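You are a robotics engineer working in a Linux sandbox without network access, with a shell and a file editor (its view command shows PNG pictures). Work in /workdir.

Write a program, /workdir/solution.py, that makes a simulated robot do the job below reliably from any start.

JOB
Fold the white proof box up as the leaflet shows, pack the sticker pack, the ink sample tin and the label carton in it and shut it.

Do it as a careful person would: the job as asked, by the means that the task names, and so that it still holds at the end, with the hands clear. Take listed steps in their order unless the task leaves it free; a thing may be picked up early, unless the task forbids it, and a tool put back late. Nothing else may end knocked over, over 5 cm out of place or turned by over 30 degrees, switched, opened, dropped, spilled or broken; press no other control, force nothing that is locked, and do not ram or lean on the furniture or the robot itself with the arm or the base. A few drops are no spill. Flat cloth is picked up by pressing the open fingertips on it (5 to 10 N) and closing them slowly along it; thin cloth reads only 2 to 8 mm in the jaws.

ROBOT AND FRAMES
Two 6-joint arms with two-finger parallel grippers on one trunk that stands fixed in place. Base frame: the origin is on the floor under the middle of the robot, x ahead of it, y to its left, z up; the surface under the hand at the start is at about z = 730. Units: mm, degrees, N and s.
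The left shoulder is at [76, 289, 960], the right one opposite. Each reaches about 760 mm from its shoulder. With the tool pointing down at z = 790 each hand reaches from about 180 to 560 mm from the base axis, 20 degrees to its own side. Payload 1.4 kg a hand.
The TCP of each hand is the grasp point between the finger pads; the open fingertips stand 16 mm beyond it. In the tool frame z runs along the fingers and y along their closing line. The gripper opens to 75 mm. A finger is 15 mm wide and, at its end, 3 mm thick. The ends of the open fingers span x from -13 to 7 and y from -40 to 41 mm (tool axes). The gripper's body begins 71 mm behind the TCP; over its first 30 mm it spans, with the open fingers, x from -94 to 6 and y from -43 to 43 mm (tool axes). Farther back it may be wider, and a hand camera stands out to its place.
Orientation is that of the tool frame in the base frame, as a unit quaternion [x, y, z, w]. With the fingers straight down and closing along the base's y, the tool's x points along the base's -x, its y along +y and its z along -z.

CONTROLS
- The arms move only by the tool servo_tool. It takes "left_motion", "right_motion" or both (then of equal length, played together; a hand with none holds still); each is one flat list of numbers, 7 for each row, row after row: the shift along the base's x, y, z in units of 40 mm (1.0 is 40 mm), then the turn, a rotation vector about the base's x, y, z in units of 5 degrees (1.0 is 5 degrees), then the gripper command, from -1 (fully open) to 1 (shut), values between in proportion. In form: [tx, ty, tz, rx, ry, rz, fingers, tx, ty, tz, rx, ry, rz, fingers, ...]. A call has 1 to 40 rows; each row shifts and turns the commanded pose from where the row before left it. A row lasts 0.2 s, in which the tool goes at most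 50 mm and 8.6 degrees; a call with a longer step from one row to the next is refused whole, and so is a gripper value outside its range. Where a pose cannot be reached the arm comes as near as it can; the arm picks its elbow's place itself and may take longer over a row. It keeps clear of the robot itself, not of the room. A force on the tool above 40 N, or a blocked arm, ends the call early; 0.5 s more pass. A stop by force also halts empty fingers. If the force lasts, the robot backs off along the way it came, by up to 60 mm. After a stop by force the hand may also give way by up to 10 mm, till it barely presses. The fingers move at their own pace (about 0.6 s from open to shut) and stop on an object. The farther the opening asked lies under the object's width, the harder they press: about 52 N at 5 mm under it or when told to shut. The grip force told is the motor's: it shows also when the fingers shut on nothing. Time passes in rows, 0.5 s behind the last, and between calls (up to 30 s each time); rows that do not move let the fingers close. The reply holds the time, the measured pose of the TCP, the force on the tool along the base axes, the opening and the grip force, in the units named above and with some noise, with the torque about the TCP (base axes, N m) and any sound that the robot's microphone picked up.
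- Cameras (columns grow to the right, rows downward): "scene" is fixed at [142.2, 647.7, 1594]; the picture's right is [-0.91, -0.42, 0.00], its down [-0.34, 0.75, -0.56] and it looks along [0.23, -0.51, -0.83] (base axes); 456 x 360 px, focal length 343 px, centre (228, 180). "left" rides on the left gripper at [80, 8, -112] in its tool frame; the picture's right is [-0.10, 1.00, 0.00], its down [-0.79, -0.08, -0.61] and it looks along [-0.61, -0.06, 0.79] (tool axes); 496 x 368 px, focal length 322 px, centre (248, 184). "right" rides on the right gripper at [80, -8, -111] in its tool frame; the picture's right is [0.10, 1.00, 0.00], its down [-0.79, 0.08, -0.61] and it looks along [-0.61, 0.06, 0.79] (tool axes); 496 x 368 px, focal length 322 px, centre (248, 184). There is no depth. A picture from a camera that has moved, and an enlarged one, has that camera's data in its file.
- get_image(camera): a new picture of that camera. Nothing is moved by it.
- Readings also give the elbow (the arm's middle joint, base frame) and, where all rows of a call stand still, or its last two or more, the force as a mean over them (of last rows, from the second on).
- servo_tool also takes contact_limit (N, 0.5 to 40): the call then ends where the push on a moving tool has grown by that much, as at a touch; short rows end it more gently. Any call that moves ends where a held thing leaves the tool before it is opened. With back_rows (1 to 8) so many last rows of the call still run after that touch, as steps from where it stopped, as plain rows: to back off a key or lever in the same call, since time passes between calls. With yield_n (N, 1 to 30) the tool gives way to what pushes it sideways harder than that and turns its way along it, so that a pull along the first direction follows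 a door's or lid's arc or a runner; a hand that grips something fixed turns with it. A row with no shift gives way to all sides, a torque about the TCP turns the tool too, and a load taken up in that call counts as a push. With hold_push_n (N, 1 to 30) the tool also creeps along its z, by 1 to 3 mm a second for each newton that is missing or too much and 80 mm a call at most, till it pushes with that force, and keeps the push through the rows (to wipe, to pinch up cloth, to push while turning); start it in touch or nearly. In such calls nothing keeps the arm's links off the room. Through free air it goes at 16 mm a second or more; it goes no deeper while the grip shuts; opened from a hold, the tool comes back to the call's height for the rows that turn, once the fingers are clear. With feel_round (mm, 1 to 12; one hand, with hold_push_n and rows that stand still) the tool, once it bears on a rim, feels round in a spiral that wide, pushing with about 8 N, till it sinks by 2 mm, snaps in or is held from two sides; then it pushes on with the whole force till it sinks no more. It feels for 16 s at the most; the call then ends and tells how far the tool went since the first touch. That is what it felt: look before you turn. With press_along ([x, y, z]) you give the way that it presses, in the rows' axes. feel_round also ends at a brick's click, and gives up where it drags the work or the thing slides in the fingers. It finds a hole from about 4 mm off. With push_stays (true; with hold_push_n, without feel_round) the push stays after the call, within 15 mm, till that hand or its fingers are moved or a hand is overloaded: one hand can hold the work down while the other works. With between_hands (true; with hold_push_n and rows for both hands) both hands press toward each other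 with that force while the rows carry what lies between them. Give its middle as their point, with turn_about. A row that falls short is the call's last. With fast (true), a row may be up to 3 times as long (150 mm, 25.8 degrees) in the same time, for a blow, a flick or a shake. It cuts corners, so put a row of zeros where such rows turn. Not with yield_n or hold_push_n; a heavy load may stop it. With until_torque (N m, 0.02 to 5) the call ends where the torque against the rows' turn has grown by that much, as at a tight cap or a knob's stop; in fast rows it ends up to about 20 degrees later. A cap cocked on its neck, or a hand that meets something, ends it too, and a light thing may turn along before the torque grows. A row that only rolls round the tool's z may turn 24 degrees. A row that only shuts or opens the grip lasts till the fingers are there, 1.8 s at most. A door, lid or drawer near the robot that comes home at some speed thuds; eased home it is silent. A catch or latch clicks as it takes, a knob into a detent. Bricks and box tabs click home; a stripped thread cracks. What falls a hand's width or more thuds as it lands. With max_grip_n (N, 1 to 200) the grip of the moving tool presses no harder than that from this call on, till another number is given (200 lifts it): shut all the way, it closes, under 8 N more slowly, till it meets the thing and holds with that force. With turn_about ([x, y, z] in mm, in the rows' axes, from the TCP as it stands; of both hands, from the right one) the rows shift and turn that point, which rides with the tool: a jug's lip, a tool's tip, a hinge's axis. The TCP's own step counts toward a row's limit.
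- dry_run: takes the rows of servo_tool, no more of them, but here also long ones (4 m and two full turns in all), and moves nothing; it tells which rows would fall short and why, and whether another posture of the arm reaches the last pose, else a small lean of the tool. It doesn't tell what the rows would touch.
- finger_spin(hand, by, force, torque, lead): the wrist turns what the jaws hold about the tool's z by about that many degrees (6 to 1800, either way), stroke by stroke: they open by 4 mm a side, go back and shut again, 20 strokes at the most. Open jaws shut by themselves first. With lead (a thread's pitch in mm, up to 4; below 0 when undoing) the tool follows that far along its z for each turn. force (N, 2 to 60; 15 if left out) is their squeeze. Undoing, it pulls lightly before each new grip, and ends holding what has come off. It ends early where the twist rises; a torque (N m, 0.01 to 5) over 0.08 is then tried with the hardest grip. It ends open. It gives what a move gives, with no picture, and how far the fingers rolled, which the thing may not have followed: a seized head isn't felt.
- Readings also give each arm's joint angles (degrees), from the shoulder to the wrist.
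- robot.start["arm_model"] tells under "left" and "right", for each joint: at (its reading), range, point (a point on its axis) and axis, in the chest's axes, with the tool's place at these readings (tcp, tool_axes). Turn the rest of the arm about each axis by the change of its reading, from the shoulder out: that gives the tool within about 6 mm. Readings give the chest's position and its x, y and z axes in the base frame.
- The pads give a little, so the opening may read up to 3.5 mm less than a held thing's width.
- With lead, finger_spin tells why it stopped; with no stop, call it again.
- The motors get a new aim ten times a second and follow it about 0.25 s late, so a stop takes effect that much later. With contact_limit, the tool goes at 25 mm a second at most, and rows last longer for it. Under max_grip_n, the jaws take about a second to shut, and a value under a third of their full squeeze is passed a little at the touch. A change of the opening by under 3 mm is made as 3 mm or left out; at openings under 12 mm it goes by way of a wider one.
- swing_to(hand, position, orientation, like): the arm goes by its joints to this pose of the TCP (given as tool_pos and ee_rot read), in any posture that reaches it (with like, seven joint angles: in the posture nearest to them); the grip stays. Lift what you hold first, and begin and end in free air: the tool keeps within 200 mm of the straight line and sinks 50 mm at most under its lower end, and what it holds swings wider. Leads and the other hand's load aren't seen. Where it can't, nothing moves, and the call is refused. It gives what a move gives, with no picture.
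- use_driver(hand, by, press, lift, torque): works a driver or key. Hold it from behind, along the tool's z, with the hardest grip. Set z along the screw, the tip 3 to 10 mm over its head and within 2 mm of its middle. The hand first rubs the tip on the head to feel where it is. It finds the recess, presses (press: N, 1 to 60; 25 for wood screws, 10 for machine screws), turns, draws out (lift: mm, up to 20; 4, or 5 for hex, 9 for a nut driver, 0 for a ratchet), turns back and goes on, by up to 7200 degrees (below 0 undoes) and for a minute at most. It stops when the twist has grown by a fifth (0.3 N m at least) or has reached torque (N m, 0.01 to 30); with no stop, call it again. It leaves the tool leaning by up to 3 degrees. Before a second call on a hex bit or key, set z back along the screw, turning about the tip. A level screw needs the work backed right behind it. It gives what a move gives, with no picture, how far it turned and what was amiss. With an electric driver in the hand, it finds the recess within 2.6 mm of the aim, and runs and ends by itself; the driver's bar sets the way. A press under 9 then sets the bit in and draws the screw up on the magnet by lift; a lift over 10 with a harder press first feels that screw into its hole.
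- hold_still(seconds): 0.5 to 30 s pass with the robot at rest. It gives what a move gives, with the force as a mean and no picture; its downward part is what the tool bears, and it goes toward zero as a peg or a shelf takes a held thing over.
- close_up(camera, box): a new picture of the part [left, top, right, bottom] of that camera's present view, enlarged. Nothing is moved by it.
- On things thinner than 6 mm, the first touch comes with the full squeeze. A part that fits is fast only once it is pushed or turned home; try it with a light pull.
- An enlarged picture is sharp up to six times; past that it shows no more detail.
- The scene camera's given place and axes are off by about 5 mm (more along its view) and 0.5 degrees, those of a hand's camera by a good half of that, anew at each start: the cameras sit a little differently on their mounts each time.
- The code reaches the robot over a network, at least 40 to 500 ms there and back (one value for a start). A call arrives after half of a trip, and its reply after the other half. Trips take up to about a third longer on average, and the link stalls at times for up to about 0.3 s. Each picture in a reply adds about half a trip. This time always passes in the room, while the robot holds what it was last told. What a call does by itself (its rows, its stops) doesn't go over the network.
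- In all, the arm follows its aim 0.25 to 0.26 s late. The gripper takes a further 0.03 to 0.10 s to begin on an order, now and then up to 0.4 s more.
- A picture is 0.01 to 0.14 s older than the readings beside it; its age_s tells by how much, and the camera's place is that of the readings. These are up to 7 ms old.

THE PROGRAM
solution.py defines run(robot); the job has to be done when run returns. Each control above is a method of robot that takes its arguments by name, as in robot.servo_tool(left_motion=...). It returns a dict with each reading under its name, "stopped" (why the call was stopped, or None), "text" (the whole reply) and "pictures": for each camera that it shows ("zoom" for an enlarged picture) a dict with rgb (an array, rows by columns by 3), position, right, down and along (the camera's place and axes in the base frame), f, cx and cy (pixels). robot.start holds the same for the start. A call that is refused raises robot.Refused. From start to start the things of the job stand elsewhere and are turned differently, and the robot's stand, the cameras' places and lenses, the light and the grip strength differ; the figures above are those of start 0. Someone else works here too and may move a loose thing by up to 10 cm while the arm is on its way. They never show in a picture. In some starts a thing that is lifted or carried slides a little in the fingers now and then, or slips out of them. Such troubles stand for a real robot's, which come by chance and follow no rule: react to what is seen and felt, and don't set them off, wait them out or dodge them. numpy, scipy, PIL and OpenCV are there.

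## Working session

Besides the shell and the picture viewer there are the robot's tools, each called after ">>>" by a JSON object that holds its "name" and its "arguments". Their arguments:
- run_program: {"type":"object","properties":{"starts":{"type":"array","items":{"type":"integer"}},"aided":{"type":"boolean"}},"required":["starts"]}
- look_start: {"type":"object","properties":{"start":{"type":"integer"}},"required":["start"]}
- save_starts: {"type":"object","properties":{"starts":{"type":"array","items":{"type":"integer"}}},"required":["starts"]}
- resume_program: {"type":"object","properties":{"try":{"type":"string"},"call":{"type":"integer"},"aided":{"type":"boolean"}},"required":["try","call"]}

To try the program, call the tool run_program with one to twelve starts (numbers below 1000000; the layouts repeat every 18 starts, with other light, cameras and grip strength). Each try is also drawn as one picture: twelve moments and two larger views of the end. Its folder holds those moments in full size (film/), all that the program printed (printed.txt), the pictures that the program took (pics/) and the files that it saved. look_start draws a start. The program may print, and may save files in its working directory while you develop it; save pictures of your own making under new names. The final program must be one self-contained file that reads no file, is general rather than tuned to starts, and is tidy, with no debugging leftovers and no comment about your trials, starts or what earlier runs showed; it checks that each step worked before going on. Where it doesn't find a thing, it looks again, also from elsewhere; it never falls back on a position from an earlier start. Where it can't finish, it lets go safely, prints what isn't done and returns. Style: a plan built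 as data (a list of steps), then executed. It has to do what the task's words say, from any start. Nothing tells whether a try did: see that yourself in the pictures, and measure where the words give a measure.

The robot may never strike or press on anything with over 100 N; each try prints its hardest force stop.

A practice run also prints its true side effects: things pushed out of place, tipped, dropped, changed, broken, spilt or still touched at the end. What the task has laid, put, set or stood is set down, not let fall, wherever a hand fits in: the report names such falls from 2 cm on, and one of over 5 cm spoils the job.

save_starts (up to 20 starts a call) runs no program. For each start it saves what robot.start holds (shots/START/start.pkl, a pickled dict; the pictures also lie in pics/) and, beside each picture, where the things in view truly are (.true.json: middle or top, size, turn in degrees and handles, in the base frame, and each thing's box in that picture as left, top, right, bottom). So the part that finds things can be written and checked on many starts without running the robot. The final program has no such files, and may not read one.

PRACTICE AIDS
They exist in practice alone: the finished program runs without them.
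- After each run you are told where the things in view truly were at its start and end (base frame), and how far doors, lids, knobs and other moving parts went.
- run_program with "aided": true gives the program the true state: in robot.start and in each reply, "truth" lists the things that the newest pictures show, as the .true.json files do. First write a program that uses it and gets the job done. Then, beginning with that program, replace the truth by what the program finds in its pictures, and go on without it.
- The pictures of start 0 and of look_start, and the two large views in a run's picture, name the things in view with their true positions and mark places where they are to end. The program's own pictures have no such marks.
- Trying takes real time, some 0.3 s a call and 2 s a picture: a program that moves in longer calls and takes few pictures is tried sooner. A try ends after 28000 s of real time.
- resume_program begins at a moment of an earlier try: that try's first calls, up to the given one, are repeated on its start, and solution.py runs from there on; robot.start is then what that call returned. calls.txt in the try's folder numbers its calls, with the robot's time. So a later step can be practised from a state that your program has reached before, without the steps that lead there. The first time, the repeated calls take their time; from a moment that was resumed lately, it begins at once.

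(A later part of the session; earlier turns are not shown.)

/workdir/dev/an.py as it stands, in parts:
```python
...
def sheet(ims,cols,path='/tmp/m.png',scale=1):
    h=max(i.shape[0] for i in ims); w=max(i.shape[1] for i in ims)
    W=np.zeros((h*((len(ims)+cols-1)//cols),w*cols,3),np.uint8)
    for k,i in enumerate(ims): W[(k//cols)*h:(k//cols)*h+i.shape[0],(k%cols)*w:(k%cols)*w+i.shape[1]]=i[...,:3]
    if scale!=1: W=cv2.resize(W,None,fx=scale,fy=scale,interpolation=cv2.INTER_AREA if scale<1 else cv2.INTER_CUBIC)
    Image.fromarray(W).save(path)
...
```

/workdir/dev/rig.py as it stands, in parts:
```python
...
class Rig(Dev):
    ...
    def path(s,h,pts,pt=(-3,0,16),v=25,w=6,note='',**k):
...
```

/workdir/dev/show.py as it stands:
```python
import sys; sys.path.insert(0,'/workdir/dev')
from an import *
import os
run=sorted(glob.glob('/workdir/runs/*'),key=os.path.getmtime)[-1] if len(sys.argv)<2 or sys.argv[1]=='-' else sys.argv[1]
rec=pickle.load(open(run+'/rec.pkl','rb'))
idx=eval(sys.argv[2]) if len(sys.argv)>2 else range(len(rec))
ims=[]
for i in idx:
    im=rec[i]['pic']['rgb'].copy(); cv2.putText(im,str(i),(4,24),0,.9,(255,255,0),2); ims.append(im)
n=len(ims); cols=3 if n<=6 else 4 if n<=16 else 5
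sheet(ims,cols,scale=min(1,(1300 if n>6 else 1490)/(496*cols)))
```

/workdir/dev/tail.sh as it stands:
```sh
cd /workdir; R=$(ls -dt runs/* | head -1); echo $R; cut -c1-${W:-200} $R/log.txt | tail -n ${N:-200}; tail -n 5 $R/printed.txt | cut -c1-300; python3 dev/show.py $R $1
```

>>> {"name": "resume_program", "arguments": {"try": "024_start13", "call": 101, "aided": true}}

```text
start 13: the program ran to its end; ended at 512 s after 75 calls; force stops 0; side effects: none; picture: runs/027_start13/film.png
truly, at the start (base frame, mm): white proof box middle [362.0, 59.0, 731.0], turned -11.0 degrees; sticker pack middle [306.0, -268.0, 749.0], turned -82.0 degrees; white proof box inside top [362.0, 61.0, 733.0], turned -11.0 degrees; ink sample tin middle [394.0, -265.0, 753.0], turned -85.0 degrees; label carton middle [483.0, -249.0, 752.0], turned -89.0 degrees; white proof box left side middle [247.0, 81.0, 731.0], turned to 0.0 degrees (shut 90.0, open 0.0); proofs board middle [398.0, -260.0, 737.0], turned -85.0 degrees; white proof box left front ear middle [226.0, -29.0, 731.0], turned to -0.0 degrees (shut 90.0, open 0.0); white proof box front wall middle [340.0, -51.0, 731.0], turned to -0.0 degrees (shut 90.0, open 0.0); white proof box inner wall middle [330.0, -106.0, 731.0], turned to -0.0 degrees (shut 90.0, open 0.0); white proof box wall top middle [335.0, -79.0, 731.0], turned to -0.0 degrees (shut 90.0, open 0.0); white proof box left back ear middle [269.0, 190.0, 731.0], turned to 0.0 degrees (shut 90.0, open 0.0); white proof box back wall middle [383.0, 169.0, 731.0], turned to -0.0 degrees (shut 90.0, open 0.0); white proof box right side middle [476.0, 37.0, 731.0], turned to 0.0 degrees (shut 90.0, open 0.0); white proof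 box right front ear middle [455.0, -74.0, 731.0], turned to -0.0 degrees (shut 90.0, open 0.0); white proof box right back ear middle [497.0, 146.0, 731.0], turned to 0.0 degrees (shut 90.0, open 0.0)
truly, at the end (base frame, mm): white proof box middle [393.0, 55.0, 732.0], turned -18.0 degrees; sticker pack middle [306.0, -268.0, 749.0], turned -82.0 degrees; white proof box inside top [393.0, 56.0, 733.0], turned -18.0 degrees; ink sample tin middle [394.0, -265.0, 753.0], turned -85.0 degrees; label carton middle [483.0, -249.0, 752.0], turned -89.0 degrees; white proof box right side middle [483.0, 24.0, 756.0], turned to 81.9 degrees (shut 90.0, open 0.0); white proof box right back ear middle [519.0, 130.0, 756.0], turned to -1.1 degrees (shut 90.0, open 0.0); white proof box right front ear middle [448.0, -82.0, 756.0], turned to -1.1 degrees (shut 90.0, open 0.0); white proof box back wall middle [428.0, 161.0, 732.0], turned to -0.0 degrees (shut 90.0, open 0.0); white proof box front wall middle [357.0, -51.0, 732.0], turned to 0.1 degrees (shut 90.0, open 0.0); white proof box wall top middle [348.0, -78.0, 732.0], turned to -0.0 degrees (shut 90.0, open 0.0); white proof box right lid wing middle [564.0, 231.0, 732.0], turned to 0.1 degrees (shut 90.0, open 0.0); white proof box left side middle [282.0, 92.0, 732.0], turned to 1.3 degrees (shut 90.0, open 0.0); white proof box inner wall middle [340.0, -105.0, 732.0], turned to -0.0 degrees (shut 90.0, open 0.0); white proof box lid middle [462.0, 262.0, 731.0], turned to 0.0 degrees (shut 90.0, open 0.0); proofs board middle [398.0, -260.0, 737.0], turned -85.0 degrees
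truly, parts that move: white proof box left side turns from 90 (shut) to 0 (open) degrees: 0 at the start, 0 to 1.8 on the way, 1.3 at the end; white proof box left front ear turns from 90 (shut) to 0 (open) degrees: -0 at the start, -0 to -0 on the way, 0 at the end; white proof box front wall turns from 90 (shut) to 0 (open) degrees: -0 at the start, -0 to 0.1 on the way, 0.1 at the end; white proof box inner wall turns from 90 (shut) to 0 (open) degrees: -0 at the start, -0 to -0 on the way, -0 at the end; white proof box wall top turns from 90 (shut) to 0 (open) degrees: -0 at the start, -0 to -0 on the way, -0 at the end; white proof box left back ear turns from 90 (shut) to 0 (open) degrees: 0 at the start, 0 to 0.7 on the way, 0.6 at the end; white proof box back wall turns from 90 (shut) to 0 (open) degrees: -0 at the start, -0.1 to 0.7 on the way, -0 at the end; white proof box right side turns from 90 (shut) to 0 (open) degrees: 0 at the start, 0 to 137.7 on the way, 81.9 at the end
```

```bash
cd /workdir; sh dev/tail.sh | sed 's/L[SBF]E*=[-0-9]*//g; s/R[BF]E=[-0-9]*//g'
```

```text
runs/027_start13
top 110 0
    pic 0 [326.0, 73.0, 731.0] -15.0 0  RS=111   
    pic 1 [324.0, 72.0, 732.0] -15.0 0  RS=71   
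top 110 30
    pic 2 [335.0, 71.0, 731.0] -15.0 0  RS=111   
   wait 30 214.0
    pic 3 [334.0, 71.0, 732.0] -16.0 0  RS=71   
top 110 0
    pic 4 [342.0, 70.0, 731.0] -16.0 0  RS=110   
    pic 5 [341.0, 70.0, 732.0] -16.0 0  RS=71   
top 138 0
    pic 6 [357.0, 68.0, 735.0] -17.0 2  RS=137 BW=1   
    pic 7 [349.0, 67.0, 732.0] -16.0 0  RS=74   
top 138 0
    pic 8 [368.0, 65.0, 734.0] -17.0 1  RS=138 BW=1   
    pic 9 [362.0, 63.0, 732.0] -17.0 0  RS=77   
top 138 10
    pic 10 [380.0, 62.0, 734.0] -17.0 1  RS=138   
   wait 10 268.7
    pic 11 [373.0, 60.0, 732.0] -17.0 0  RS=82   
top 138 30
    pic 12 [391.0, 57.0, 735.0] -18.0 2  RS=137   
   wait 30 311.4
    pic 13 [382.0, 56.0, 732.0] -18.0 0  RS=82   
top 138 90
    pic 14 [401.0, 53.0, 734.0] -18.0 2  RS=137   
   wait 30 354.3
   wait 30 384.9
   wait 30 415.5
    pic 15 [393.0, 55.0, 732.0] -18.0 0  RS=82   
   wait 30 450.7
    pic 16 [393.0, 55.0, 732.0] -18.0 0  RS=82   
   wait 30 481.5
   wait 30 512.1
    pic 17 [393.0, 55.0, 732.0] -18.0 0  RS=82   
```

```bash
cd /workdir; ls; ls dev; ls runs | tail -5; wc -l dev/*.py; cat solution.py
```

```text
dev
pics
runs
shots
solution.py
start0
__pycache__
an.py
base.py
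cal.pkl
cal2.pkl
calfit.py
calrun.py
kin.py
mock.py
rig.py
show.py
tail.sh
vis.py
023_start13
024_start13
025_start9
026_start13
027_start13
   30 dev/an.py
   36 dev/base.py
   23 dev/calfit.py
   28 dev/calrun.py
   31 dev/kin.py
   23 dev/mock.py
   93 dev/rig.py
   11 dev/show.py
   80 dev/vis.py
  355 total
import sys,os,traceback
sys.path.insert(0,'/workdir/dev')
from rig import *
def run(robot):
    d=Rig(robot,13)
    try: go(d)
    except Exception: log(traceback.format_exc()[-300:])
    finally: d.save()
def go(d):
    d.o=np.array([316,75,730.]); d.yaw=-15; d.B=rz(-15)
    h='left'; R0=tool([0,-.1,-1],[1,0,0]); v=20
    def wait(t):
        r=d.r.hold_still(seconds=t); log('   wait',t,r['time'])
    for top,T in ((110,0),(110,30),(110,0),(138,0),(138,0),(138,10),(138,30),(138,90)):
        d.to(h,[97,v,60],R0,0,note='q'); d.to(h,[97,v,10],note='q'); d.to(h,[95,v,10],g=1,n=4,max_grip_n=30,note='q')
        t=np.radians(top); d.to(h,[91.5+8*np.cos(t),v,1.5+8*np.sin(t)],rv(0,90-top,0)@R0,note='q'); log('top',top,T); d.look(h)
        while T>0: wait(min(T,30)); T-=30
        d.to(h,[94,v,10],R0,note='q'); d.to(h,[94,v,12],g=-.3,n=3,note='q'); d.look(h); d.setbox()
    wait(30); d.look(h); wait(30); wait(30); d.look(h)
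```

```bash
cd /workdir; cat dev/base.py dev/kin.py dev/vis.py dev/rig.py dev/mock.py dev/an.py dev/tail.sh dev/show.py
```

```text
import numpy as np, json, pickle
from scipy.spatial.transform import Rotation as Rot
np.set_printoptions(precision=1,suppress=True,linewidth=200)
LOG=open('log.txt','w')
def log(*a): print(*a,file=LOG,flush=True)
DOWN=np.diag([-1.,1,-1])
def rv(x,y,z): return Rot.from_rotvec(np.radians([x,y,z])).as_matrix()
def rvec(R): return np.degrees(Rot.from_matrix(R).as_rotvec())
class Dev:
    def __init__(s,robot):
        s.r=robot; s.last=dict(robot.start)
        if 'right_tool_pos' not in s.last or 'left_tool_pos' not in s.last: s.last.update(robot.hold_still(seconds=.5))
        s.cmd={h:s.pose(h) for h in ('left','right')}; s.g={'left':-1,'right':-1}; s.n=0; s.rec=[]
    def pose(s,h): return np.array(s.last[h+'_tool_pos']),Rot.from_quat(s.last[h+'_ee_rot']).as_matrix()
    def rows(s,h,p,R,g,n):
        p0,R0=s.cmd[h]
        d=(p-p0)/40/n; w=rvec(R@R0.T)/5/n
        return list(np.tile(np.r_[d,w,g],n))
    def go(s,h,p=None,R=None,g=None,n=None,v=30,**k):
        p0,R0=s.cmd[h]
        p=p0 if p is None else np.array(p,float); R=R0 if R is None else R
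        if g is not None: s.g[h]=g
        if n is None: n=int(max(1,np.ceil(np.linalg.norm(p-p0)/v),np.ceil(np.linalg.norm(rvec(R@R0.T))/7)))
        r=s.r.servo_tool(**{h+'_motion':s.rows(h,p,R,s.g[h],n)},**k)
        s.cmd[h]=(p,R); s.last.update(r); s.show(h,r); return r
    def show(s,h,r):
        p,R=s.pose(h); pc,Rc=s.cmd[h]
        extra=[l for l in r['text'].split('\n') if not l.startswith(('time','left_','right_','chest','left joints allow','right joints allow'))]
        log(h[0],'t',r.get('time'),'cmd',pc,'err',p-pc,rvec(R@Rc.T),'F',r[h+'_contact_force'],'w',r[h+'_gripper_width'],r['stopped'] or '',*extra)
    def pic(s,c,box=None):
        r=s.r.get_image(camera=c) if box is None else s.r.close_up(camera=c,box=box)
        if 'truth' in r: s.last['truth']=r['truth']
        p=list(r['pictures'].values())[0]
        s.rec.append(dict(cam=c,box=box,pic=p,state={k:v for k,v in s.last.items() if k not in('pictures',)}))
        return p
    def save(s): pickle.dump(s.rec,open('rec.pkl','wb'))
import numpy as np
from scipy.spatial.transform import Rotation as Rot
def axrot(a,deg):
    t=np.radians(deg); c,s=np.cos(t),np.sin(t); x,y,z=a
    K=np.array([[0,-z,y],[z,0,-x],[-y,x,0]])
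    return np.eye(3)+s*K+(1-c)*K@K
J=[0,1,3,4,5,6]
class Kin:
    def __init__(s,start,h):
        m=start['arm_model'][h]; C=np.array([0,0,960.])
        s.at=np.array(m['at'])[J]; s.lim=np.array(m['range'])[J]
        s.pt=np.array(m['point'])[J]+C; a=np.array(m['axis'])[J]; s.ax=a/np.linalg.norm(a,axis=1)[:,None]
        s.p0=np.array(m['tcp'])+C; s.R0=Rot.from_matrix(np.array(m['tool_axes']).T).as_matrix()
    def chain(s,q):
        R=np.eye(3); t=np.zeros(3); P=[];A=[]
        for i in range(6):
            P.append(R@s.pt[i]+t); A.append(R@s.ax[i])
            Q=axrot(s.ax[i],q[i]-s.at[i]); t=t+R@(s.pt[i]-Q@s.pt[i]); R=R@Q
        return R@s.p0+t,R@s.R0,np.array(P),np.array(A)
    def fk(s,q): return s.chain(q)[:2]
    def ik(s,p,R,q=None):
        q=np.array(s.at if q is None else q,float)
        for i in range(60):
            a,B,P,A=s.chain(q)
            e=np.r_[p-a,200*Rot.from_matrix(R@B.T).as_rotvec()]
            if np.linalg.norm(e)<0.05: break
            Jm=np.r_[np.cross(A,a-P).T,200*A.T]
            d=np.degrees(np.linalg.solve(Jm.T@Jm+25*np.eye(6),Jm.T@e))
            q=q+d*min(1,20/np.abs(d).max())
            q=np.clip(q,s.lim[:,0]+2,s.lim[:,1]-2); q[2]=max(q[2],24)
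        return q,np.linalg.norm(e)
import numpy as np, cv2
from scipy.spatial.transform import Rotation as Rot
HALF=[(0,-189.4),(32.3,-189.4),(34,-192.6),(65,-192.6),(66.7,-189.4),(85,-189.4),(88,-136.5),(91.4,-136.5),(91.4,-84),(93.4,-84),(93.4,-141.7),(127.8,-141.7),(138.6,-121),(138.6,-83.3),(140.1,-83.3),(140.1,83.3),(138.6,83.3),(138.6,120),(128.3,140),(93.4,140),(93.4,84),(91,84),(91,136.6),(87,136.6),(87,142),(95,144.7),(103,150.4),(113,162),(121,173.5),(128,188),(128,275.7),(87.5,291.3),(87,298.6),(82,299),(69.3,340.2),(0,340.2)]
SLOT=[(31.5,-81.3),(31.5,-76.7),(68,-76.7),(68,-81.3),(31.5,-81.3)]
def flat_edges(step=5):
    P=[];N=[]
    for poly in (HALF,SLOT):
        poly=np.array(poly,float)
        for a,b in zip(poly[:-1],poly[1:]):
            L=np.linalg.norm(b-a)
            if L<7: continue
            n=max(1,int(L/step)); t=(b-a)/L
            for k in range(n):
                x=a+(b-a)*(k+.5)/n
                for m in (1,-1):
                    P.append([m*x[0],x[1],3]); N.append([m*t[1],-t[0],0])
    return np.array(P),np.array(N)
def camR(p):
    return Rot.from_matrix(np.array([p['right'],p['down'],p['along']]).T).as_matrix()
def pix(p,C,R,X):
    d=(X-C)@R
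    return np.stack([p['cx']-.5+p['f']*d[...,0]/d[...,2],p['cy']-.5+p['f']*d[...,1]/d[...,2]],-1),d[...,2]
def samp(im,q):
    return cv2.remap(im,q[...,0].astype(np.float32),q[...,1].astype(np.float32),cv2.INTER_LINEAR,borderMode=cv2.BORDER_CONSTANT,borderValue=0)
def prep(p,hand=True):
    g=p['rgb'].astype(np.float32).min(2)
    hi=np.percentile(g,90)
    dark=(cv2.GaussianBlur(g,(0,0),1.5)<0.42*hi).astype(np.uint8)
    dark=cv2.dilate(cv2.morphologyEx(dark,cv2.MORPH_OPEN,np.ones((9,9),np.uint8)),np.ones((13,13),np.uint8))
    L=np.log(cv2.GaussianBlur(g,(0,0),.8)+10)
    gx=cv2.Sobel(L,cv2.CV_32F,1,0)/8; gy=cv2.Sobel(L,cv2.CV_32F,0,1)/8
    ok=(1-dark).astype(np.float32); ok[:2]=0; ok[-2:]=0; ok[:,:2]=0; ok[:,-2:]=0
    return gx*ok,gy*ok,ok
def fit_cam(p,X,N,coarse=50,sig=(15,4),C=None,R=None):
    """camera pose from known edges"""
    gx,gy,ok=prep(p); C0=np.array(p['position'],float) if C is None else C; R0=camR(p) if R is None else R
    T=np.cross([0,0,1],N)
    def model(th):
        C=C0+th[:3]; R=R0@Rot.from_rotvec(np.radians(th[3:])).as_matrix()
        q,z=pix(p,C,R,X); q2,_=pix(p,C,R,X+T); t=q2-q; n=np.stack([-t[:,1],t[:,0]],1); n/=np.linalg.norm(n,axis=1)[:,None]
        q3,_=pix(p,C,R,X+N); n*=np.sign(((q3-q)*n).sum(1))[:,None]
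        q[z<20]=-1000
        return q,n,C,R
    def run(th,rngs):
        for rng in rngs:
            q,n,_,_=model(th); s=np.arange(-rng,rng+.1,.5)
            Q=q[:,None]+n[:,None]*s[None,:,None]
            a,b=samp(gx,Q),samp(gy,Q); g=-(a*n[:,:1]+b*n[:,1:]); g=g-np.abs(a*n[:,1:]-b*n[:,:1])
            k=np.argmax(np.minimum(g,.05+.2*g)*(1-.3*(s/rng)**2),1); k=np.clip(k,1,len(s)-2); i=np.arange(len(k))
            gm=g[i,k]; den=2*gm-g[i,k-1]-g[i,k+1]
            off=s[k]+.25*np.clip((g[i,k+1]-g[i,k-1])/np.maximum(den,1e-6),-1,1)
            w0=np.clip((gm-.01)/.03,0,1); tgt=q+n*off[:,None]
            for it in range(3):
                q,_,_,_=model(th); r=((tgt-q)*n).sum(1)
                Jm=np.stack([((model(th+.01*e)[0]-q)*n).sum(1)/.01 for e in np.eye(6)],1)
                w=w0/(1+(r/max(.5,rng/4))**2)**2/1.0
                Pm=np.diag([sig[0]**-2.]*3+[sig[1]**-2.]*3)
                H=Jm.T@(Jm*w[:,None])+Pm
                th=th+np.linalg.solve(H,Jm.T@(w*r)-Pm@th)
        return th,(w0*(np.abs(r)<1)).sum(),H,r,w0
    cands=[]
    if coarse:
        m=np.hypot(gx,gy)+1e-6; k=np.minimum(m,.04)/m
        bx,by=cv2.GaussianBlur(gx*k,(0,0),2.5),cv2.GaussianBlur(gy*k,(0,0),2.5)
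        g=np.arange(-7,7.1,.7)
        for rz in np.arange(-6,6.1,2):
          for dz in (-10,0,10):
            for rx in g:
                th=np.array([[0,0,dz,rx,ry,rz] for ry in g])
                q0,n,_,_=model(th[len(g)//2])
                Rs=R0@Rot.from_rotvec(np.radians(th[:,3:])).as_matrix()
                d=np.einsum('nj,kji->kni',X[::2]-C0-[0,0,dz],Rs); Q=np.stack([p['cx']+p['f']*d[...,0]/d[...,2],p['cy']+p['f']*d[...,1]/d[...,2]],-1); Q[d[...,2]<20]=-100
                sc=-(samp(bx,Q)*n[::2,0]+samp(by,Q)*n[::2,1]).sum(1)
                j=sc.argmax(); cands.append((sc[j],th[j]))
        cands.sort(key=lambda c:-c[0]); cands=[c[1] for c in cands[:4]]
    else: cands=[np.zeros(6)]
    best=max((run(th,(10,8,6,4,3,2,2)) for th in cands),key=lambda o:o[1])
    th,cnt,H,r,w0=best
    q,n,C,R=model(th); vis=samp(ok,q[:,None])[:,0]>.5
    return dict(C=C,R=R,cnt=cnt,vis=vis.sum(),H=H,q=q,r=r,w=w0,th=th)
from base import *
from kin import *
from an import boxpose,rz
import os
def tool(z,y):
    z=np.array(z,float); z/=np.linalg.norm(z); y=np.array(y,float); y-=z*(y@z); y/=np.linalg.norm(y)
    return np.array([np.cross(y,z),y,z]).T
SHORT={'left side':'LS','right side':'RS','front wall':'FW','wall top':'WT','inner wall':'IW','back wall':'BW','lid':'LID','lid flap':'FL','left lid wing':'LW','right lid wing':'RW','left front ear':'LFE','right front ear':'RFE','left back ear':'LBE','right back ear':'RBE'}
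CAL={(11,'left'):(-.08,-.97,.8,5.12,.04,-1.5,21.6,-3,-10),(11,'right'):(.16,-.52,.77,.6,1.75,-1.87,4.2,5.8,-6),(13,'left'):(-.31,-.24,.63,1.0,1.06,-.8,4.4,-4.5,-4.6),(13,'right'):(-.22,-.71,.79,3.32,.68,-4.4,14.3,7.1,-8.9)}
CAL={k:v[:9] for k,v in pickle.load(open('/workdir/dev/cal2.pkl','rb')).items()}
SL=np.array([-.15,-.27,-.89,-1.1,.14,0])/50; Q0=np.array([40,20,95,55,90,0])
KP=np.array([80,80,80,10,10,10.])
class Rig(Dev):
    def __init__(s,robot,start):
        super().__init__(robot)
        st=pickle.load(open(f'/workdir/shots/{start}/start.pkl','rb')); cal=pickle.load(open('/workdir/dev/cal.pkl','rb'))
        s.K={h:Kin(st,h) for h in s.cmd}; s.off={h:np.array(CAL[start,h][:6]) for h in s.cmd}
        s.fix={h:np.array(CAL[start,h][6:],float) for h in s.cmd}
        s.g={h:(-1 if s.last[h+'_gripper_width']>70 else 1-s.last[h+'_gripper_width']/37.5) for h in s.cmd}
        s.aim={h:s.true(h) for h in s.cmd}
        s.setbox(); s.hist=[]; s.W={h:np.zeros(6) for h in s.cmd}
    def save(s): super().save(); pickle.dump(s.hist,open('hist.pkl','wb'))
    def setbox(s):
        s.o,s.yaw=boxpose(s.last['truth']); s.B=rz(s.yaw)
    def q(s,h): return np.array(s.last[h+'_joint angles'])[J]
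    def true(s,h):
        p,R=s.K[h].fk(s.q(h)+s.off[h]+SL*(s.q(h)-Q0)); return p+s.fix[h],R
    def tip(s,h,pt=(-3,0,16)):
        p,R=s.true(h); return s.B.T@(p+R@np.array(pt)-s.o)
    def mk(s,h,pts,v,w):
        """pts: (tcp, R, grip, n, wrench at the tcp)"""
        K=s.K[h]; q=s.q(h)+s.off[h]; p0,R0=s.aim[h]; pc,Rc=s.cmd[h]; rows=[]; W0=s.W[h]
        for p,R,g,n,W in pts:
            n=n or int(max(1,np.ceil(np.linalg.norm(p-p0)/v),np.ceil(np.linalg.norm(rvec(R@R0.T))/w),np.ceil(np.linalg.norm((W-W0)[:3])/5)))
            for k in range(1,n+1):
                f=k/n; q,e=K.ik(p0+f*(p-p0)-s.fix[h],rv(*(f*rvec(R@R0.T)))@R0,q)
                if e>1: log('UNREACH',h,q,e); raise RuntimeError('unreach')
                t,_,P,A=K.chain(q); Wk=W0+f*(W-W0); dq=np.degrees((np.cross(A,t-P)@Wk[:3]+A@Wk[3:])/1000/KP)
                a,A=K.fk(q-s.off[h]-SL*(q-s.off[h]-Q0)+dq)
                m=int(max(1,np.ceil(np.linalg.norm(a-pc)/48),np.ceil(np.linalg.norm(rvec(A@Rc.T))/8.3)))
                rows+=[list(np.r_[(a-pc)/40/m,rvec(A@Rc.T)/5/m,g])]*m; pc,Rc=a,A
            p0,R0,W0=p,R,W
        s.W[h]=W0
        return rows,(p0,R0),(pc,Rc)
    def conv(s,h,pts,pt):
        out=[]; R=s.aim[h][1]
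        for e in pts:
            e=list(e)+[None]*(5-len(e))
            if e[1] is not None: R=s.B@e[1]
            if e[2] is not None: s.g[h]=e[2]
            W=np.zeros(6)
            for at,F in ([] if e[4] is None else e[4] if isinstance(e[4],list) and isinstance(e[4][0],tuple) else [(pt,e[4])]):
                F=s.B@np.array(F,float); W+=np.r_[F,np.cross(R@np.array(at),F)]
            out.append((s.o+s.B@np.array(e[0],float)-R@np.array(pt),R,s.g[h],e[3],W))
        return out
    def path(s,h,pts,pt=(-3,0,16),v=25,w=6,note='',**k):
        rows,aim,cmd=s.mk(h,s.conv(h,pts,pt),v,w)
        for i in range(0,len(rows),40):
            r=s.r.servo_tool(**{h+'_motion':[float(x) for row in rows[i:i+40] for x in row]},**k); s.last.update(r); s.n+=1
            extra=[l for l in r['text'].split('\n') if not l.startswith(('time','left_','right_','chest','left joints allow','right joints allow','stops so'))]
            if r['stopped'] or 'out of reach' in r['text']: break
        s.aim[h]=aim; s.cmd[h]=cmd
        if not r['stopped'] and 'hold_push_n' not in k: s.hist.append((h,s.K[h].ik(*cmd,s.q(h))[0],s.q(h),r[h+'_contact_force'],r[h+'_wrist_torque']))
        if r['stopped'] or 'out of reach' in r['text'] or 'hold_push_n' in k: s.cmd[h]=s.pose(h); s.aim[h]=s.true(h); s.W[h]=np.zeros(6)
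        if 'out of reach' in r['text']: log(extra)
        if note!='q' or r['stopped']: log(s.n,h[0],note,'aim',np.array(pts[-1][0],float),'at',s.tip(h,pt),'F',s.B.T@r[h+'_contact_force'],'w',r[h+'_gripper_width'],(r['stopped'] or '')[:20],*[e[:150] for e in extra if not r['stopped']])
        return r
    def to(s,h,p,R=None,g=None,n=None,F=None,**k): return s.path(h,[(p,R,g,n,F)],**k)
    def look(s,c='scene',at=(0,0,20),size=300):
        if c=='scene':
            from an import proj
            p=s.scene if hasattr(s,'scene') else None
            if p is None: p=s.scene=s.pic('scene'); s.n+=1; s.rec.pop()
            X=s.o+s.B@np.array(at,float); q=proj(p,X); k=size/2*p['f']/np.linalg.norm(X-p['position'])
            s.pic('scene',[int(max(0,q[0]-k*1.27)),int(max(0,q[1]-k)),int(min(456,q[0]+k*1.27)),int(min(360,q[1]+k))])
        else: s.pic(c)
        s.n+=1
        s.angles()
    def angles(s):
        th={t['name']:t for t in s.last['truth']}
        s.ang={v:th['white proof box '+k]['now'] for k,v in SHORT.items() if 'white proof box '+k in th}
        b=th.get('white proof box',{})
        log('    pic',len(s.rec)-1,b.get('centre'),b.get('yaw'),b.get('tilt'),' '.join(f'{k}={v:.0f}' for k,v in s.ang.items() if abs(v)>.5))

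    def settle(s,h,p,pt=(-3,0,16),k=2,ax=(1,1,1)):
        p=np.array(p,float); a=p.copy()
        for i in range(k):
            e=(p-s.tip(h,pt))*ax
            if np.linalg.norm(e)<1: break
            a+=e; s.to(h,a,pt=pt,note='settle')
        return a
    def hold(s,h,p,R,F=15,pt=(-3,0,16)):
        s.to(h,[p[0],p[1],50],R,1,pt=pt,note='q'); s.to(h,[p[0],p[1],0],pt=pt,v=15,note='q'); s.to(h,[p[0],p[1],0],n=8,pt=pt,hold_push_n=F,press_along=[0,0,-1],push_stays=True)
import sys,os,pickle,json,runpy; sys.path.insert(0,'/workdir/dev')
from kin import *
s=int(sys.argv[1]); st=pickle.load(open(f'/workdir/shots/{s}/start.pkl','rb'))
th={}
for c in ['scene','left','right']:
    for t in json.load(open(f'/workdir/shots/{s}/pics/000_{c}.true.json'))['things']: th[t['name']]=t
st['truth']=list(th.values())
class M:
    start=st
    def __init__(s):
        s.K={h:Kin(st,h) for h in('left','right')}; s.q={h:k.at for h,k in s.K.items()}; s.c={h:k.fk(k.at) for h,k in s.K.items()}; s.w={'left':75,'right':75}
    def servo_tool(s,**k):
        out=dict(stopped=None,text='',time=0)
        for h in s.K:
            for r in np.reshape(k.get(h+'_motion',[]),(-1,7)):
                assert np.linalg.norm(r[:3])*40<=50 and np.linalg.norm(r[3:6])*5<=8.6,r
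                p,R=s.c[h]; s.c[h]=(p+r[:3]*40,Rot.from_rotvec(np.radians(r[3:6]*5)).as_matrix()@R); s.q[h],e=s.K[h].ik(*s.c[h],s.q[h]); s.w[h]=37.5*(1-r[6])
            q=s.q[h]; out.update({h+'_tool_pos':s.c[h][0],h+'_ee_rot':Rot.from_matrix(s.c[h][1]).as_quat(),h+'_joint angles':np.insert(q,2,0),h+'_contact_force':[0,0,0],h+'_gripper_width':s.w[h],h+'_wrist_torque':[0,0,0],h+'_gripper_force':0})
        return out
    def get_image(s,camera): return dict(pictures={camera:st['pictures'][camera]},truth=st['truth'])
    def hold_still(s,seconds): return s.servo_tool()
    def close_up(s,camera,box): return s.get_image(camera)
os.chdir('/tmp'); runpy.run_path('/workdir/solution.py')['run'](M()); print('mock ok')
import numpy as np, cv2, pickle, json, glob
from scipy.spatial.transform import Rotation as Rot
from PIL import Image
np.set_printoptions(precision=1,suppress=True,linewidth=200)
def rz(a): a=np.radians(a); return np.array([[np.cos(a),-np.sin(a),0],[np.sin(a),np.cos(a),0],[0,0,1]])
def proj(p,X):
    d=np.asarray(X,float)-p['position']; z=d@p['along']
    return np.stack([p['cx']+p['f']*(d@p['right'])/z,p['cy']+p['f']*(d@p['down'])/z],-1)
def rect(p,o,yaw,ur,vr,s,z=733):
    u=np.arange(ur[0],ur[1],1/s); v=np.arange(vr[0],vr[1],1/s)
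    U,V=np.meshgrid(u,v,indexing='ij')
    X=np.stack([U,V,0*U],-1)@rz(yaw).T+[o[0],o[1],z]
    q=proj(p,X).astype(np.float32)-0.5
    return cv2.remap(p['rgb'],q[...,0],q[...,1],cv2.INTER_CUBIC)
def sheet(ims,cols,path='/tmp/m.png',scale=1):
    h=max(i.shape[0] for i in ims); w=max(i.shape[1] for i in ims)
    W=np.zeros((h*((len(ims)+cols-1)//cols),w*cols,3),np.uint8)
    for k,i in enumerate(ims): W[(k//cols)*h:(k//cols)*h+i.shape[0],(k%cols)*w:(k%cols)*w+i.shape[1]]=i[...,:3]
    if scale!=1: W=cv2.resize(W,None,fx=scale,fy=scale,interpolation=cv2.INTER_AREA if scale<1 else cv2.INTER_CUBIC)
    Image.fromarray(W).save(path)
def boxpose(truth):
    th={t['name']:t for t in truth}; b=th['white proof box']
    loc={'left side':(-116.6,0),'right side':(116.6,0),'front wall':(0,-112),'back wall':(0,111.8),'inner wall':(0,-168.2),'wall top':(0,-140.2),'left front ear':(-116.5,-112.6),'right front ear':(116.5,-112.6),'left back ear':(-116.5,111.1),'right back ear':(116.5,111.1),'lid':(0,218)}
    A=[(0,0)];B=[b['centre'][:2]]
    for k,v in loc.items():
        t=th.get('white proof box '+k)
        if t and abs(t['centre'][2]-731)<1.5: A.append(v);B.append(t['centre'][:2])
    if len(A)<3: return np.r_[b['centre'][:2],730],b['yaw']
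    A=np.array(A)@[1,1j];B=np.array(B)@[1,1j]; a=np.angle(((B-B.mean())*np.conj(A-A.mean())).sum()); o=B.mean()-A.mean()*np.exp(1j*a)
    return np.array([o.real,o.imag,730]),np.degrees(a)
cd /workdir; R=$(ls -dt runs/* | head -1); echo $R; cut -c1-${W:-200} $R/log.txt | tail -n ${N:-200}; tail -n 5 $R/printed.txt | cut -c1-300; python3 dev/show.py $R $1
import sys; sys.path.insert(0,'/workdir/dev')
from an import *
import os
run=sorted(glob.glob('/workdir/runs/*'),key=os.path.getmtime)[-1] if len(sys.argv)<2 or sys.argv[1]=='-' else sys.argv[1]
rec=pickle.load(open(run+'/rec.pkl','rb'))
idx=eval(sys.argv[2]) if len(sys.argv)>2 else range(len(rec))
ims=[]
for i in idx:
    im=rec[i]['pic']['rgb'].copy(); cv2.putText(im,str(i),(4,24),0,.9,(255,255,0),2); ims.append(im)
n=len(ims); cols=3 if n<=6 else 4 if n<=16 else 5
sheet(ims,cols,scale=min(1,(1300 if n>6 else 1490)/(496*cols)))
```

View /workdir/start0/pics/000_scene.png

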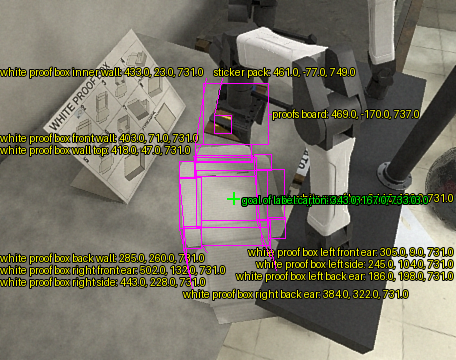

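```bash
cd /workdir; ls runs/001*/ runs/001*/pics pics; ls runs; cat shots/13/pics/000_scene.true.json | python3 -c "import json,sys; d=json.load(sys.stdin); [print(t) for t in d['things']]; print({k:v for k,v in d.items() if k!='things'})"
```

```text
pics:
002_start10
003_start9
004_start4
005_start10
006_start11
006_start13
007_start13
008_start13
009_start13
010_start13
011_start13
012_start13
013_start9
014_start9
015_start9
016_start13
017_start13
018_start9
019_start9
020_start9
021_start13
022_start13
023_start13
024_start13
025_start9
026_start13
027_start13
{'name': 'white proof box', 'centre': [362.0, 59.0, 731.0], 'size': [183.0, 173.0, 3.0], 'yaw': -11.0, 'tilt': 0, 'foot_top_z': [730.0, 733.0], 'box': [162, 169, 245, 237]}
{'name': 'sticker pack', 'centre': [306.0, -268.0, 749.0], 'size': [80.0, 50.0, 20.0], 'yaw': -82.0, 'tilt': 0, 'foot_top_z': [739.0, 759.0], 'box': [316, 208, 353, 232]}
{'name': 'white proof box inside', 'top': [362.0, 61.0, 733.0], 'size': [156.0, 136.0], 'yaw': -11.0}
{'name': 'ink sample tin', 'centre': [394.0, -265.0, 753.0], 'size': [52.0, 52.0, 28.0], 'yaw': -85.0, 'tilt': 0, 'foot_top_z': [739.0, 767.0], 'box': [323, 174, 344, 196]}
{'name': 'label carton', 'centre': [483.0, -249.0, 752.0], 'size': [75.0, 45.0, 26.0], 'yaw': -89.0, 'tilt': 0, 'foot_top_z': [739.0, 765.0], 'box': [309, 143, 330, 163]}
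{'name': 'white proof box left side', 'centre': [247.0, 81.0, 731.0], 'moves': 'turns', 'axis': [0.19, 0.98, 0.0], 'pivot': [272.0, 76.0, 731.0], 'now': 0.0, 'shut_open': [90.0, 0.0], 'box': [157, 221, 227, 256]}
{'name': 'proofs board', 'centre': [398.0, -260.0, 737.0], 'size': [140.0, 280.0, 15.0], 'yaw': -85.0, 'tilt': 0, 'foot_top_z': [730.0, 745.0], 'box': [296, 136, 364, 241]}
{'name': 'white proof box left front ear', 'centre': [226.0, -29.0, 731.0], 'handles': [[231.0, -53.0, 731.0]], 'moves': 'turns', 'axis': [-0.98, 0.19, 0.0], 'pivot': [231.0, 0.0, 731.0], 'now': -0.0, 'shut_open': [90.0, 0.0], 'box': [223, 238, 251, 259]}
{'name': 'white proof box front wall', 'centre': [340.0, -51.0, 731.0], 'moves': 'turns', 'axis': [-0.98, 0.19, 0.0], 'pivot': [345.0, -26.0, 731.0], 'now': -0.0, 'shut_open': [90.0, 0.0], 'box': [229, 170, 264, 242]}
{'name': 'white proof box inner wall', 'centre': [330.0, -106.0, 731.0], 'handles': [[326.0, -122.0, 731.0]], 'moves': 'turns', 'axis': [-0.98, 0.19, 0.0], 'pivot': [334.0, -82.0, 731.0], 'now': -0.0, 'shut_open': [90.0, 0.0], 'box': [251, 176, 283, 244]}
{'name': 'white proof box wall top', 'centre': [335.0, -79.0, 731.0], 'moves': 'turns', 'axis': [-0.98, 0.19, 0.0], 'pivot': [336.0, -75.0, 731.0], 'now': -0.0, 'shut_open': [90.0, 0.0], 'box': [249, 175, 265, 241]}
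{'name': 'white proof box left back ear', 'centre': [269.0, 190.0, 731.0], 'handles': [[282.0, 210.0, 731.0]], 'moves': 'turns', 'axis': [0.98, -0.19, 0.0], 'pivot': [262.0, 163.0, 731.0], 'now': 0.0, 'shut_open': [90.0, 0.0], 'box': [136, 217, 162, 240]}
{'name': 'white proof box back wall', 'centre': [383.0, 169.0, 731.0], 'moves': 'turns', 'axis': [0.98, -0.19, 0.0], 'pivot': [378.0, 144.0, 731.0], 'now': -0.0, 'shut_open': [90.0, 0.0], 'box': [142, 174, 172, 221]}
{'name': 'white proof box right side', 'centre': [476.0, 37.0, 731.0], 'moves': 'turns', 'axis': [-0.19, -0.98, 0.0], 'pivot': [452.0, 42.0, 731.0], 'now': 0.0, 'shut_open': [90.0, 0.0], 'box': [240, 151, 247, 170]}
{'name': 'white proof box right front ear', 'centre': [455.0, -74.0, 731.0], 'handles': [[446.0, -95.0, 731.0]], 'moves': 'turns', 'axis': [-0.98, 0.19, 0.0], 'pivot': [461.0, -45.0, 731.0], 'now': -0.0, 'shut_open': [90.0, 0.0], 'box': [244, 153, 269, 174]}
{'name': 'white proof box right back ear', 'centre': [497.0, 146.0, 731.0], 'handles': [[497.0, 168.0, 731.0]], 'moves': 'turns', 'axis': [0.98, -0.19, 0.0], 'pivot': [493.0, 118.0, 731.0], 'now': 0.0, 'shut_open': [90.0, 0.0]}
{'time_s': 0.0}ls: cannot access 'runs/001*/': No such file or directory
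ls: cannot access 'runs/001*/pics': No such file or directory
```

```bash
cd /workdir; ls runs/002_start10 runs/002_start10/pics runs/003_start9/pics; cat runs/027_start13/calls.txt | head -5; python3 - <<'E'
import pickle
s=pickle.load(open('/workdir/shots/13/start.pkl','rb'))
print(s['text'][:3000])
print(s.keys())
E
```

```text
runs/002_start10:
calls.txt
film
film.png
pics
printed.txt
solution.py

runs/002_start10/pics:
000_left.json
000_left.png
000_right.json
000_right.png
000_scene.json
000_scene.png
001_zoom.json
001_zoom.png
002_zoom.json
002_zoom.png
003_zoom.json
003_zoom.png
004_zoom.json
004_zoom.png
005_zoom.json
005_zoom.png
006_zoom.json
006_zoom.png

runs/003_start9/pics:
000_left.json
000_left.png
000_right.json
000_right.png
000_scene.json
000_scene.png
1 4.0 s servo_tool
2 7.0 s servo_tool
3 14.4 s servo_tool
4 16.2 s servo_tool
5 17.9 s servo_tool
time: 0.0
left_tool_pos: [271.5, 35.5, 943.5]
left_ee_rot: [0.002, 1.0, -0.001, 0.004]
left_contact_force: [0.3, -0.3, -0.4]
left_wrist_torque: [0.03, -0.03, 0.02]
left_gripper_width: 74.9
left_gripper_force: 0.1
left_joint angles: [46.1, 21.1, 0.0, 87.7, 70.8, 90.3, 45.9]
left_elbow: [140.0, 216.8, 1206.0]
right_tool_pos: [321.1, -230.4, 942.9]
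right_ee_rot: [0.001, 1.0, 0.004, 0.003]
right_contact_force: [0.2, 0.0, -0.3]
right_wrist_torque: [-0.02, 0.01, 0.0]
right_gripper_width: 74.9
right_gripper_force: 0.1
right_joint angles: [12.7, 9.0, 0.0, 103.2, 67.3, 89.6, 12.7]
right_elbow: [120.0, -287.0, 1221.1]
chest position: [-0.1, -0.2, 960.0]
chest axes: [[1.0, -0.0004, 0.0], [0.0004, 1.0, 0.0], [0.0, 0.0, 1.0]]
dict_keys(['stopped', 'text', 'time', 'left_tool_pos', 'left_ee_rot', 'left_contact_force', 'left_wrist_torque', 'left_gripper_width', 'left_gripper_force', 'left_joint angles', 'left_elbow', 'right_tool_pos', 'right_ee_rot', 'right_contact_force', 'right_wrist_torque', 'right_gripper_width', 'right_gripper_force', 'right_joint angles', 'right_elbow', 'chest position', 'chest axes', 'pictures', 'arm_model'])
```

```bash
cd /workdir; python3 - <<'E'
import sys; sys.path.insert(0,'dev')
from an import *
ims=[np.array(Image.open(f'runs/002_start10/pics/00{i}_zoom.png')) for i in range(1,7)]
print([i.shape for i in ims])
sheet(ims,3)
E
```

```text
[(360, 456, 3), (360, 456, 3), (360, 456, 3), (360, 456, 3), (360, 456, 3), (360, 456, 3)]
```

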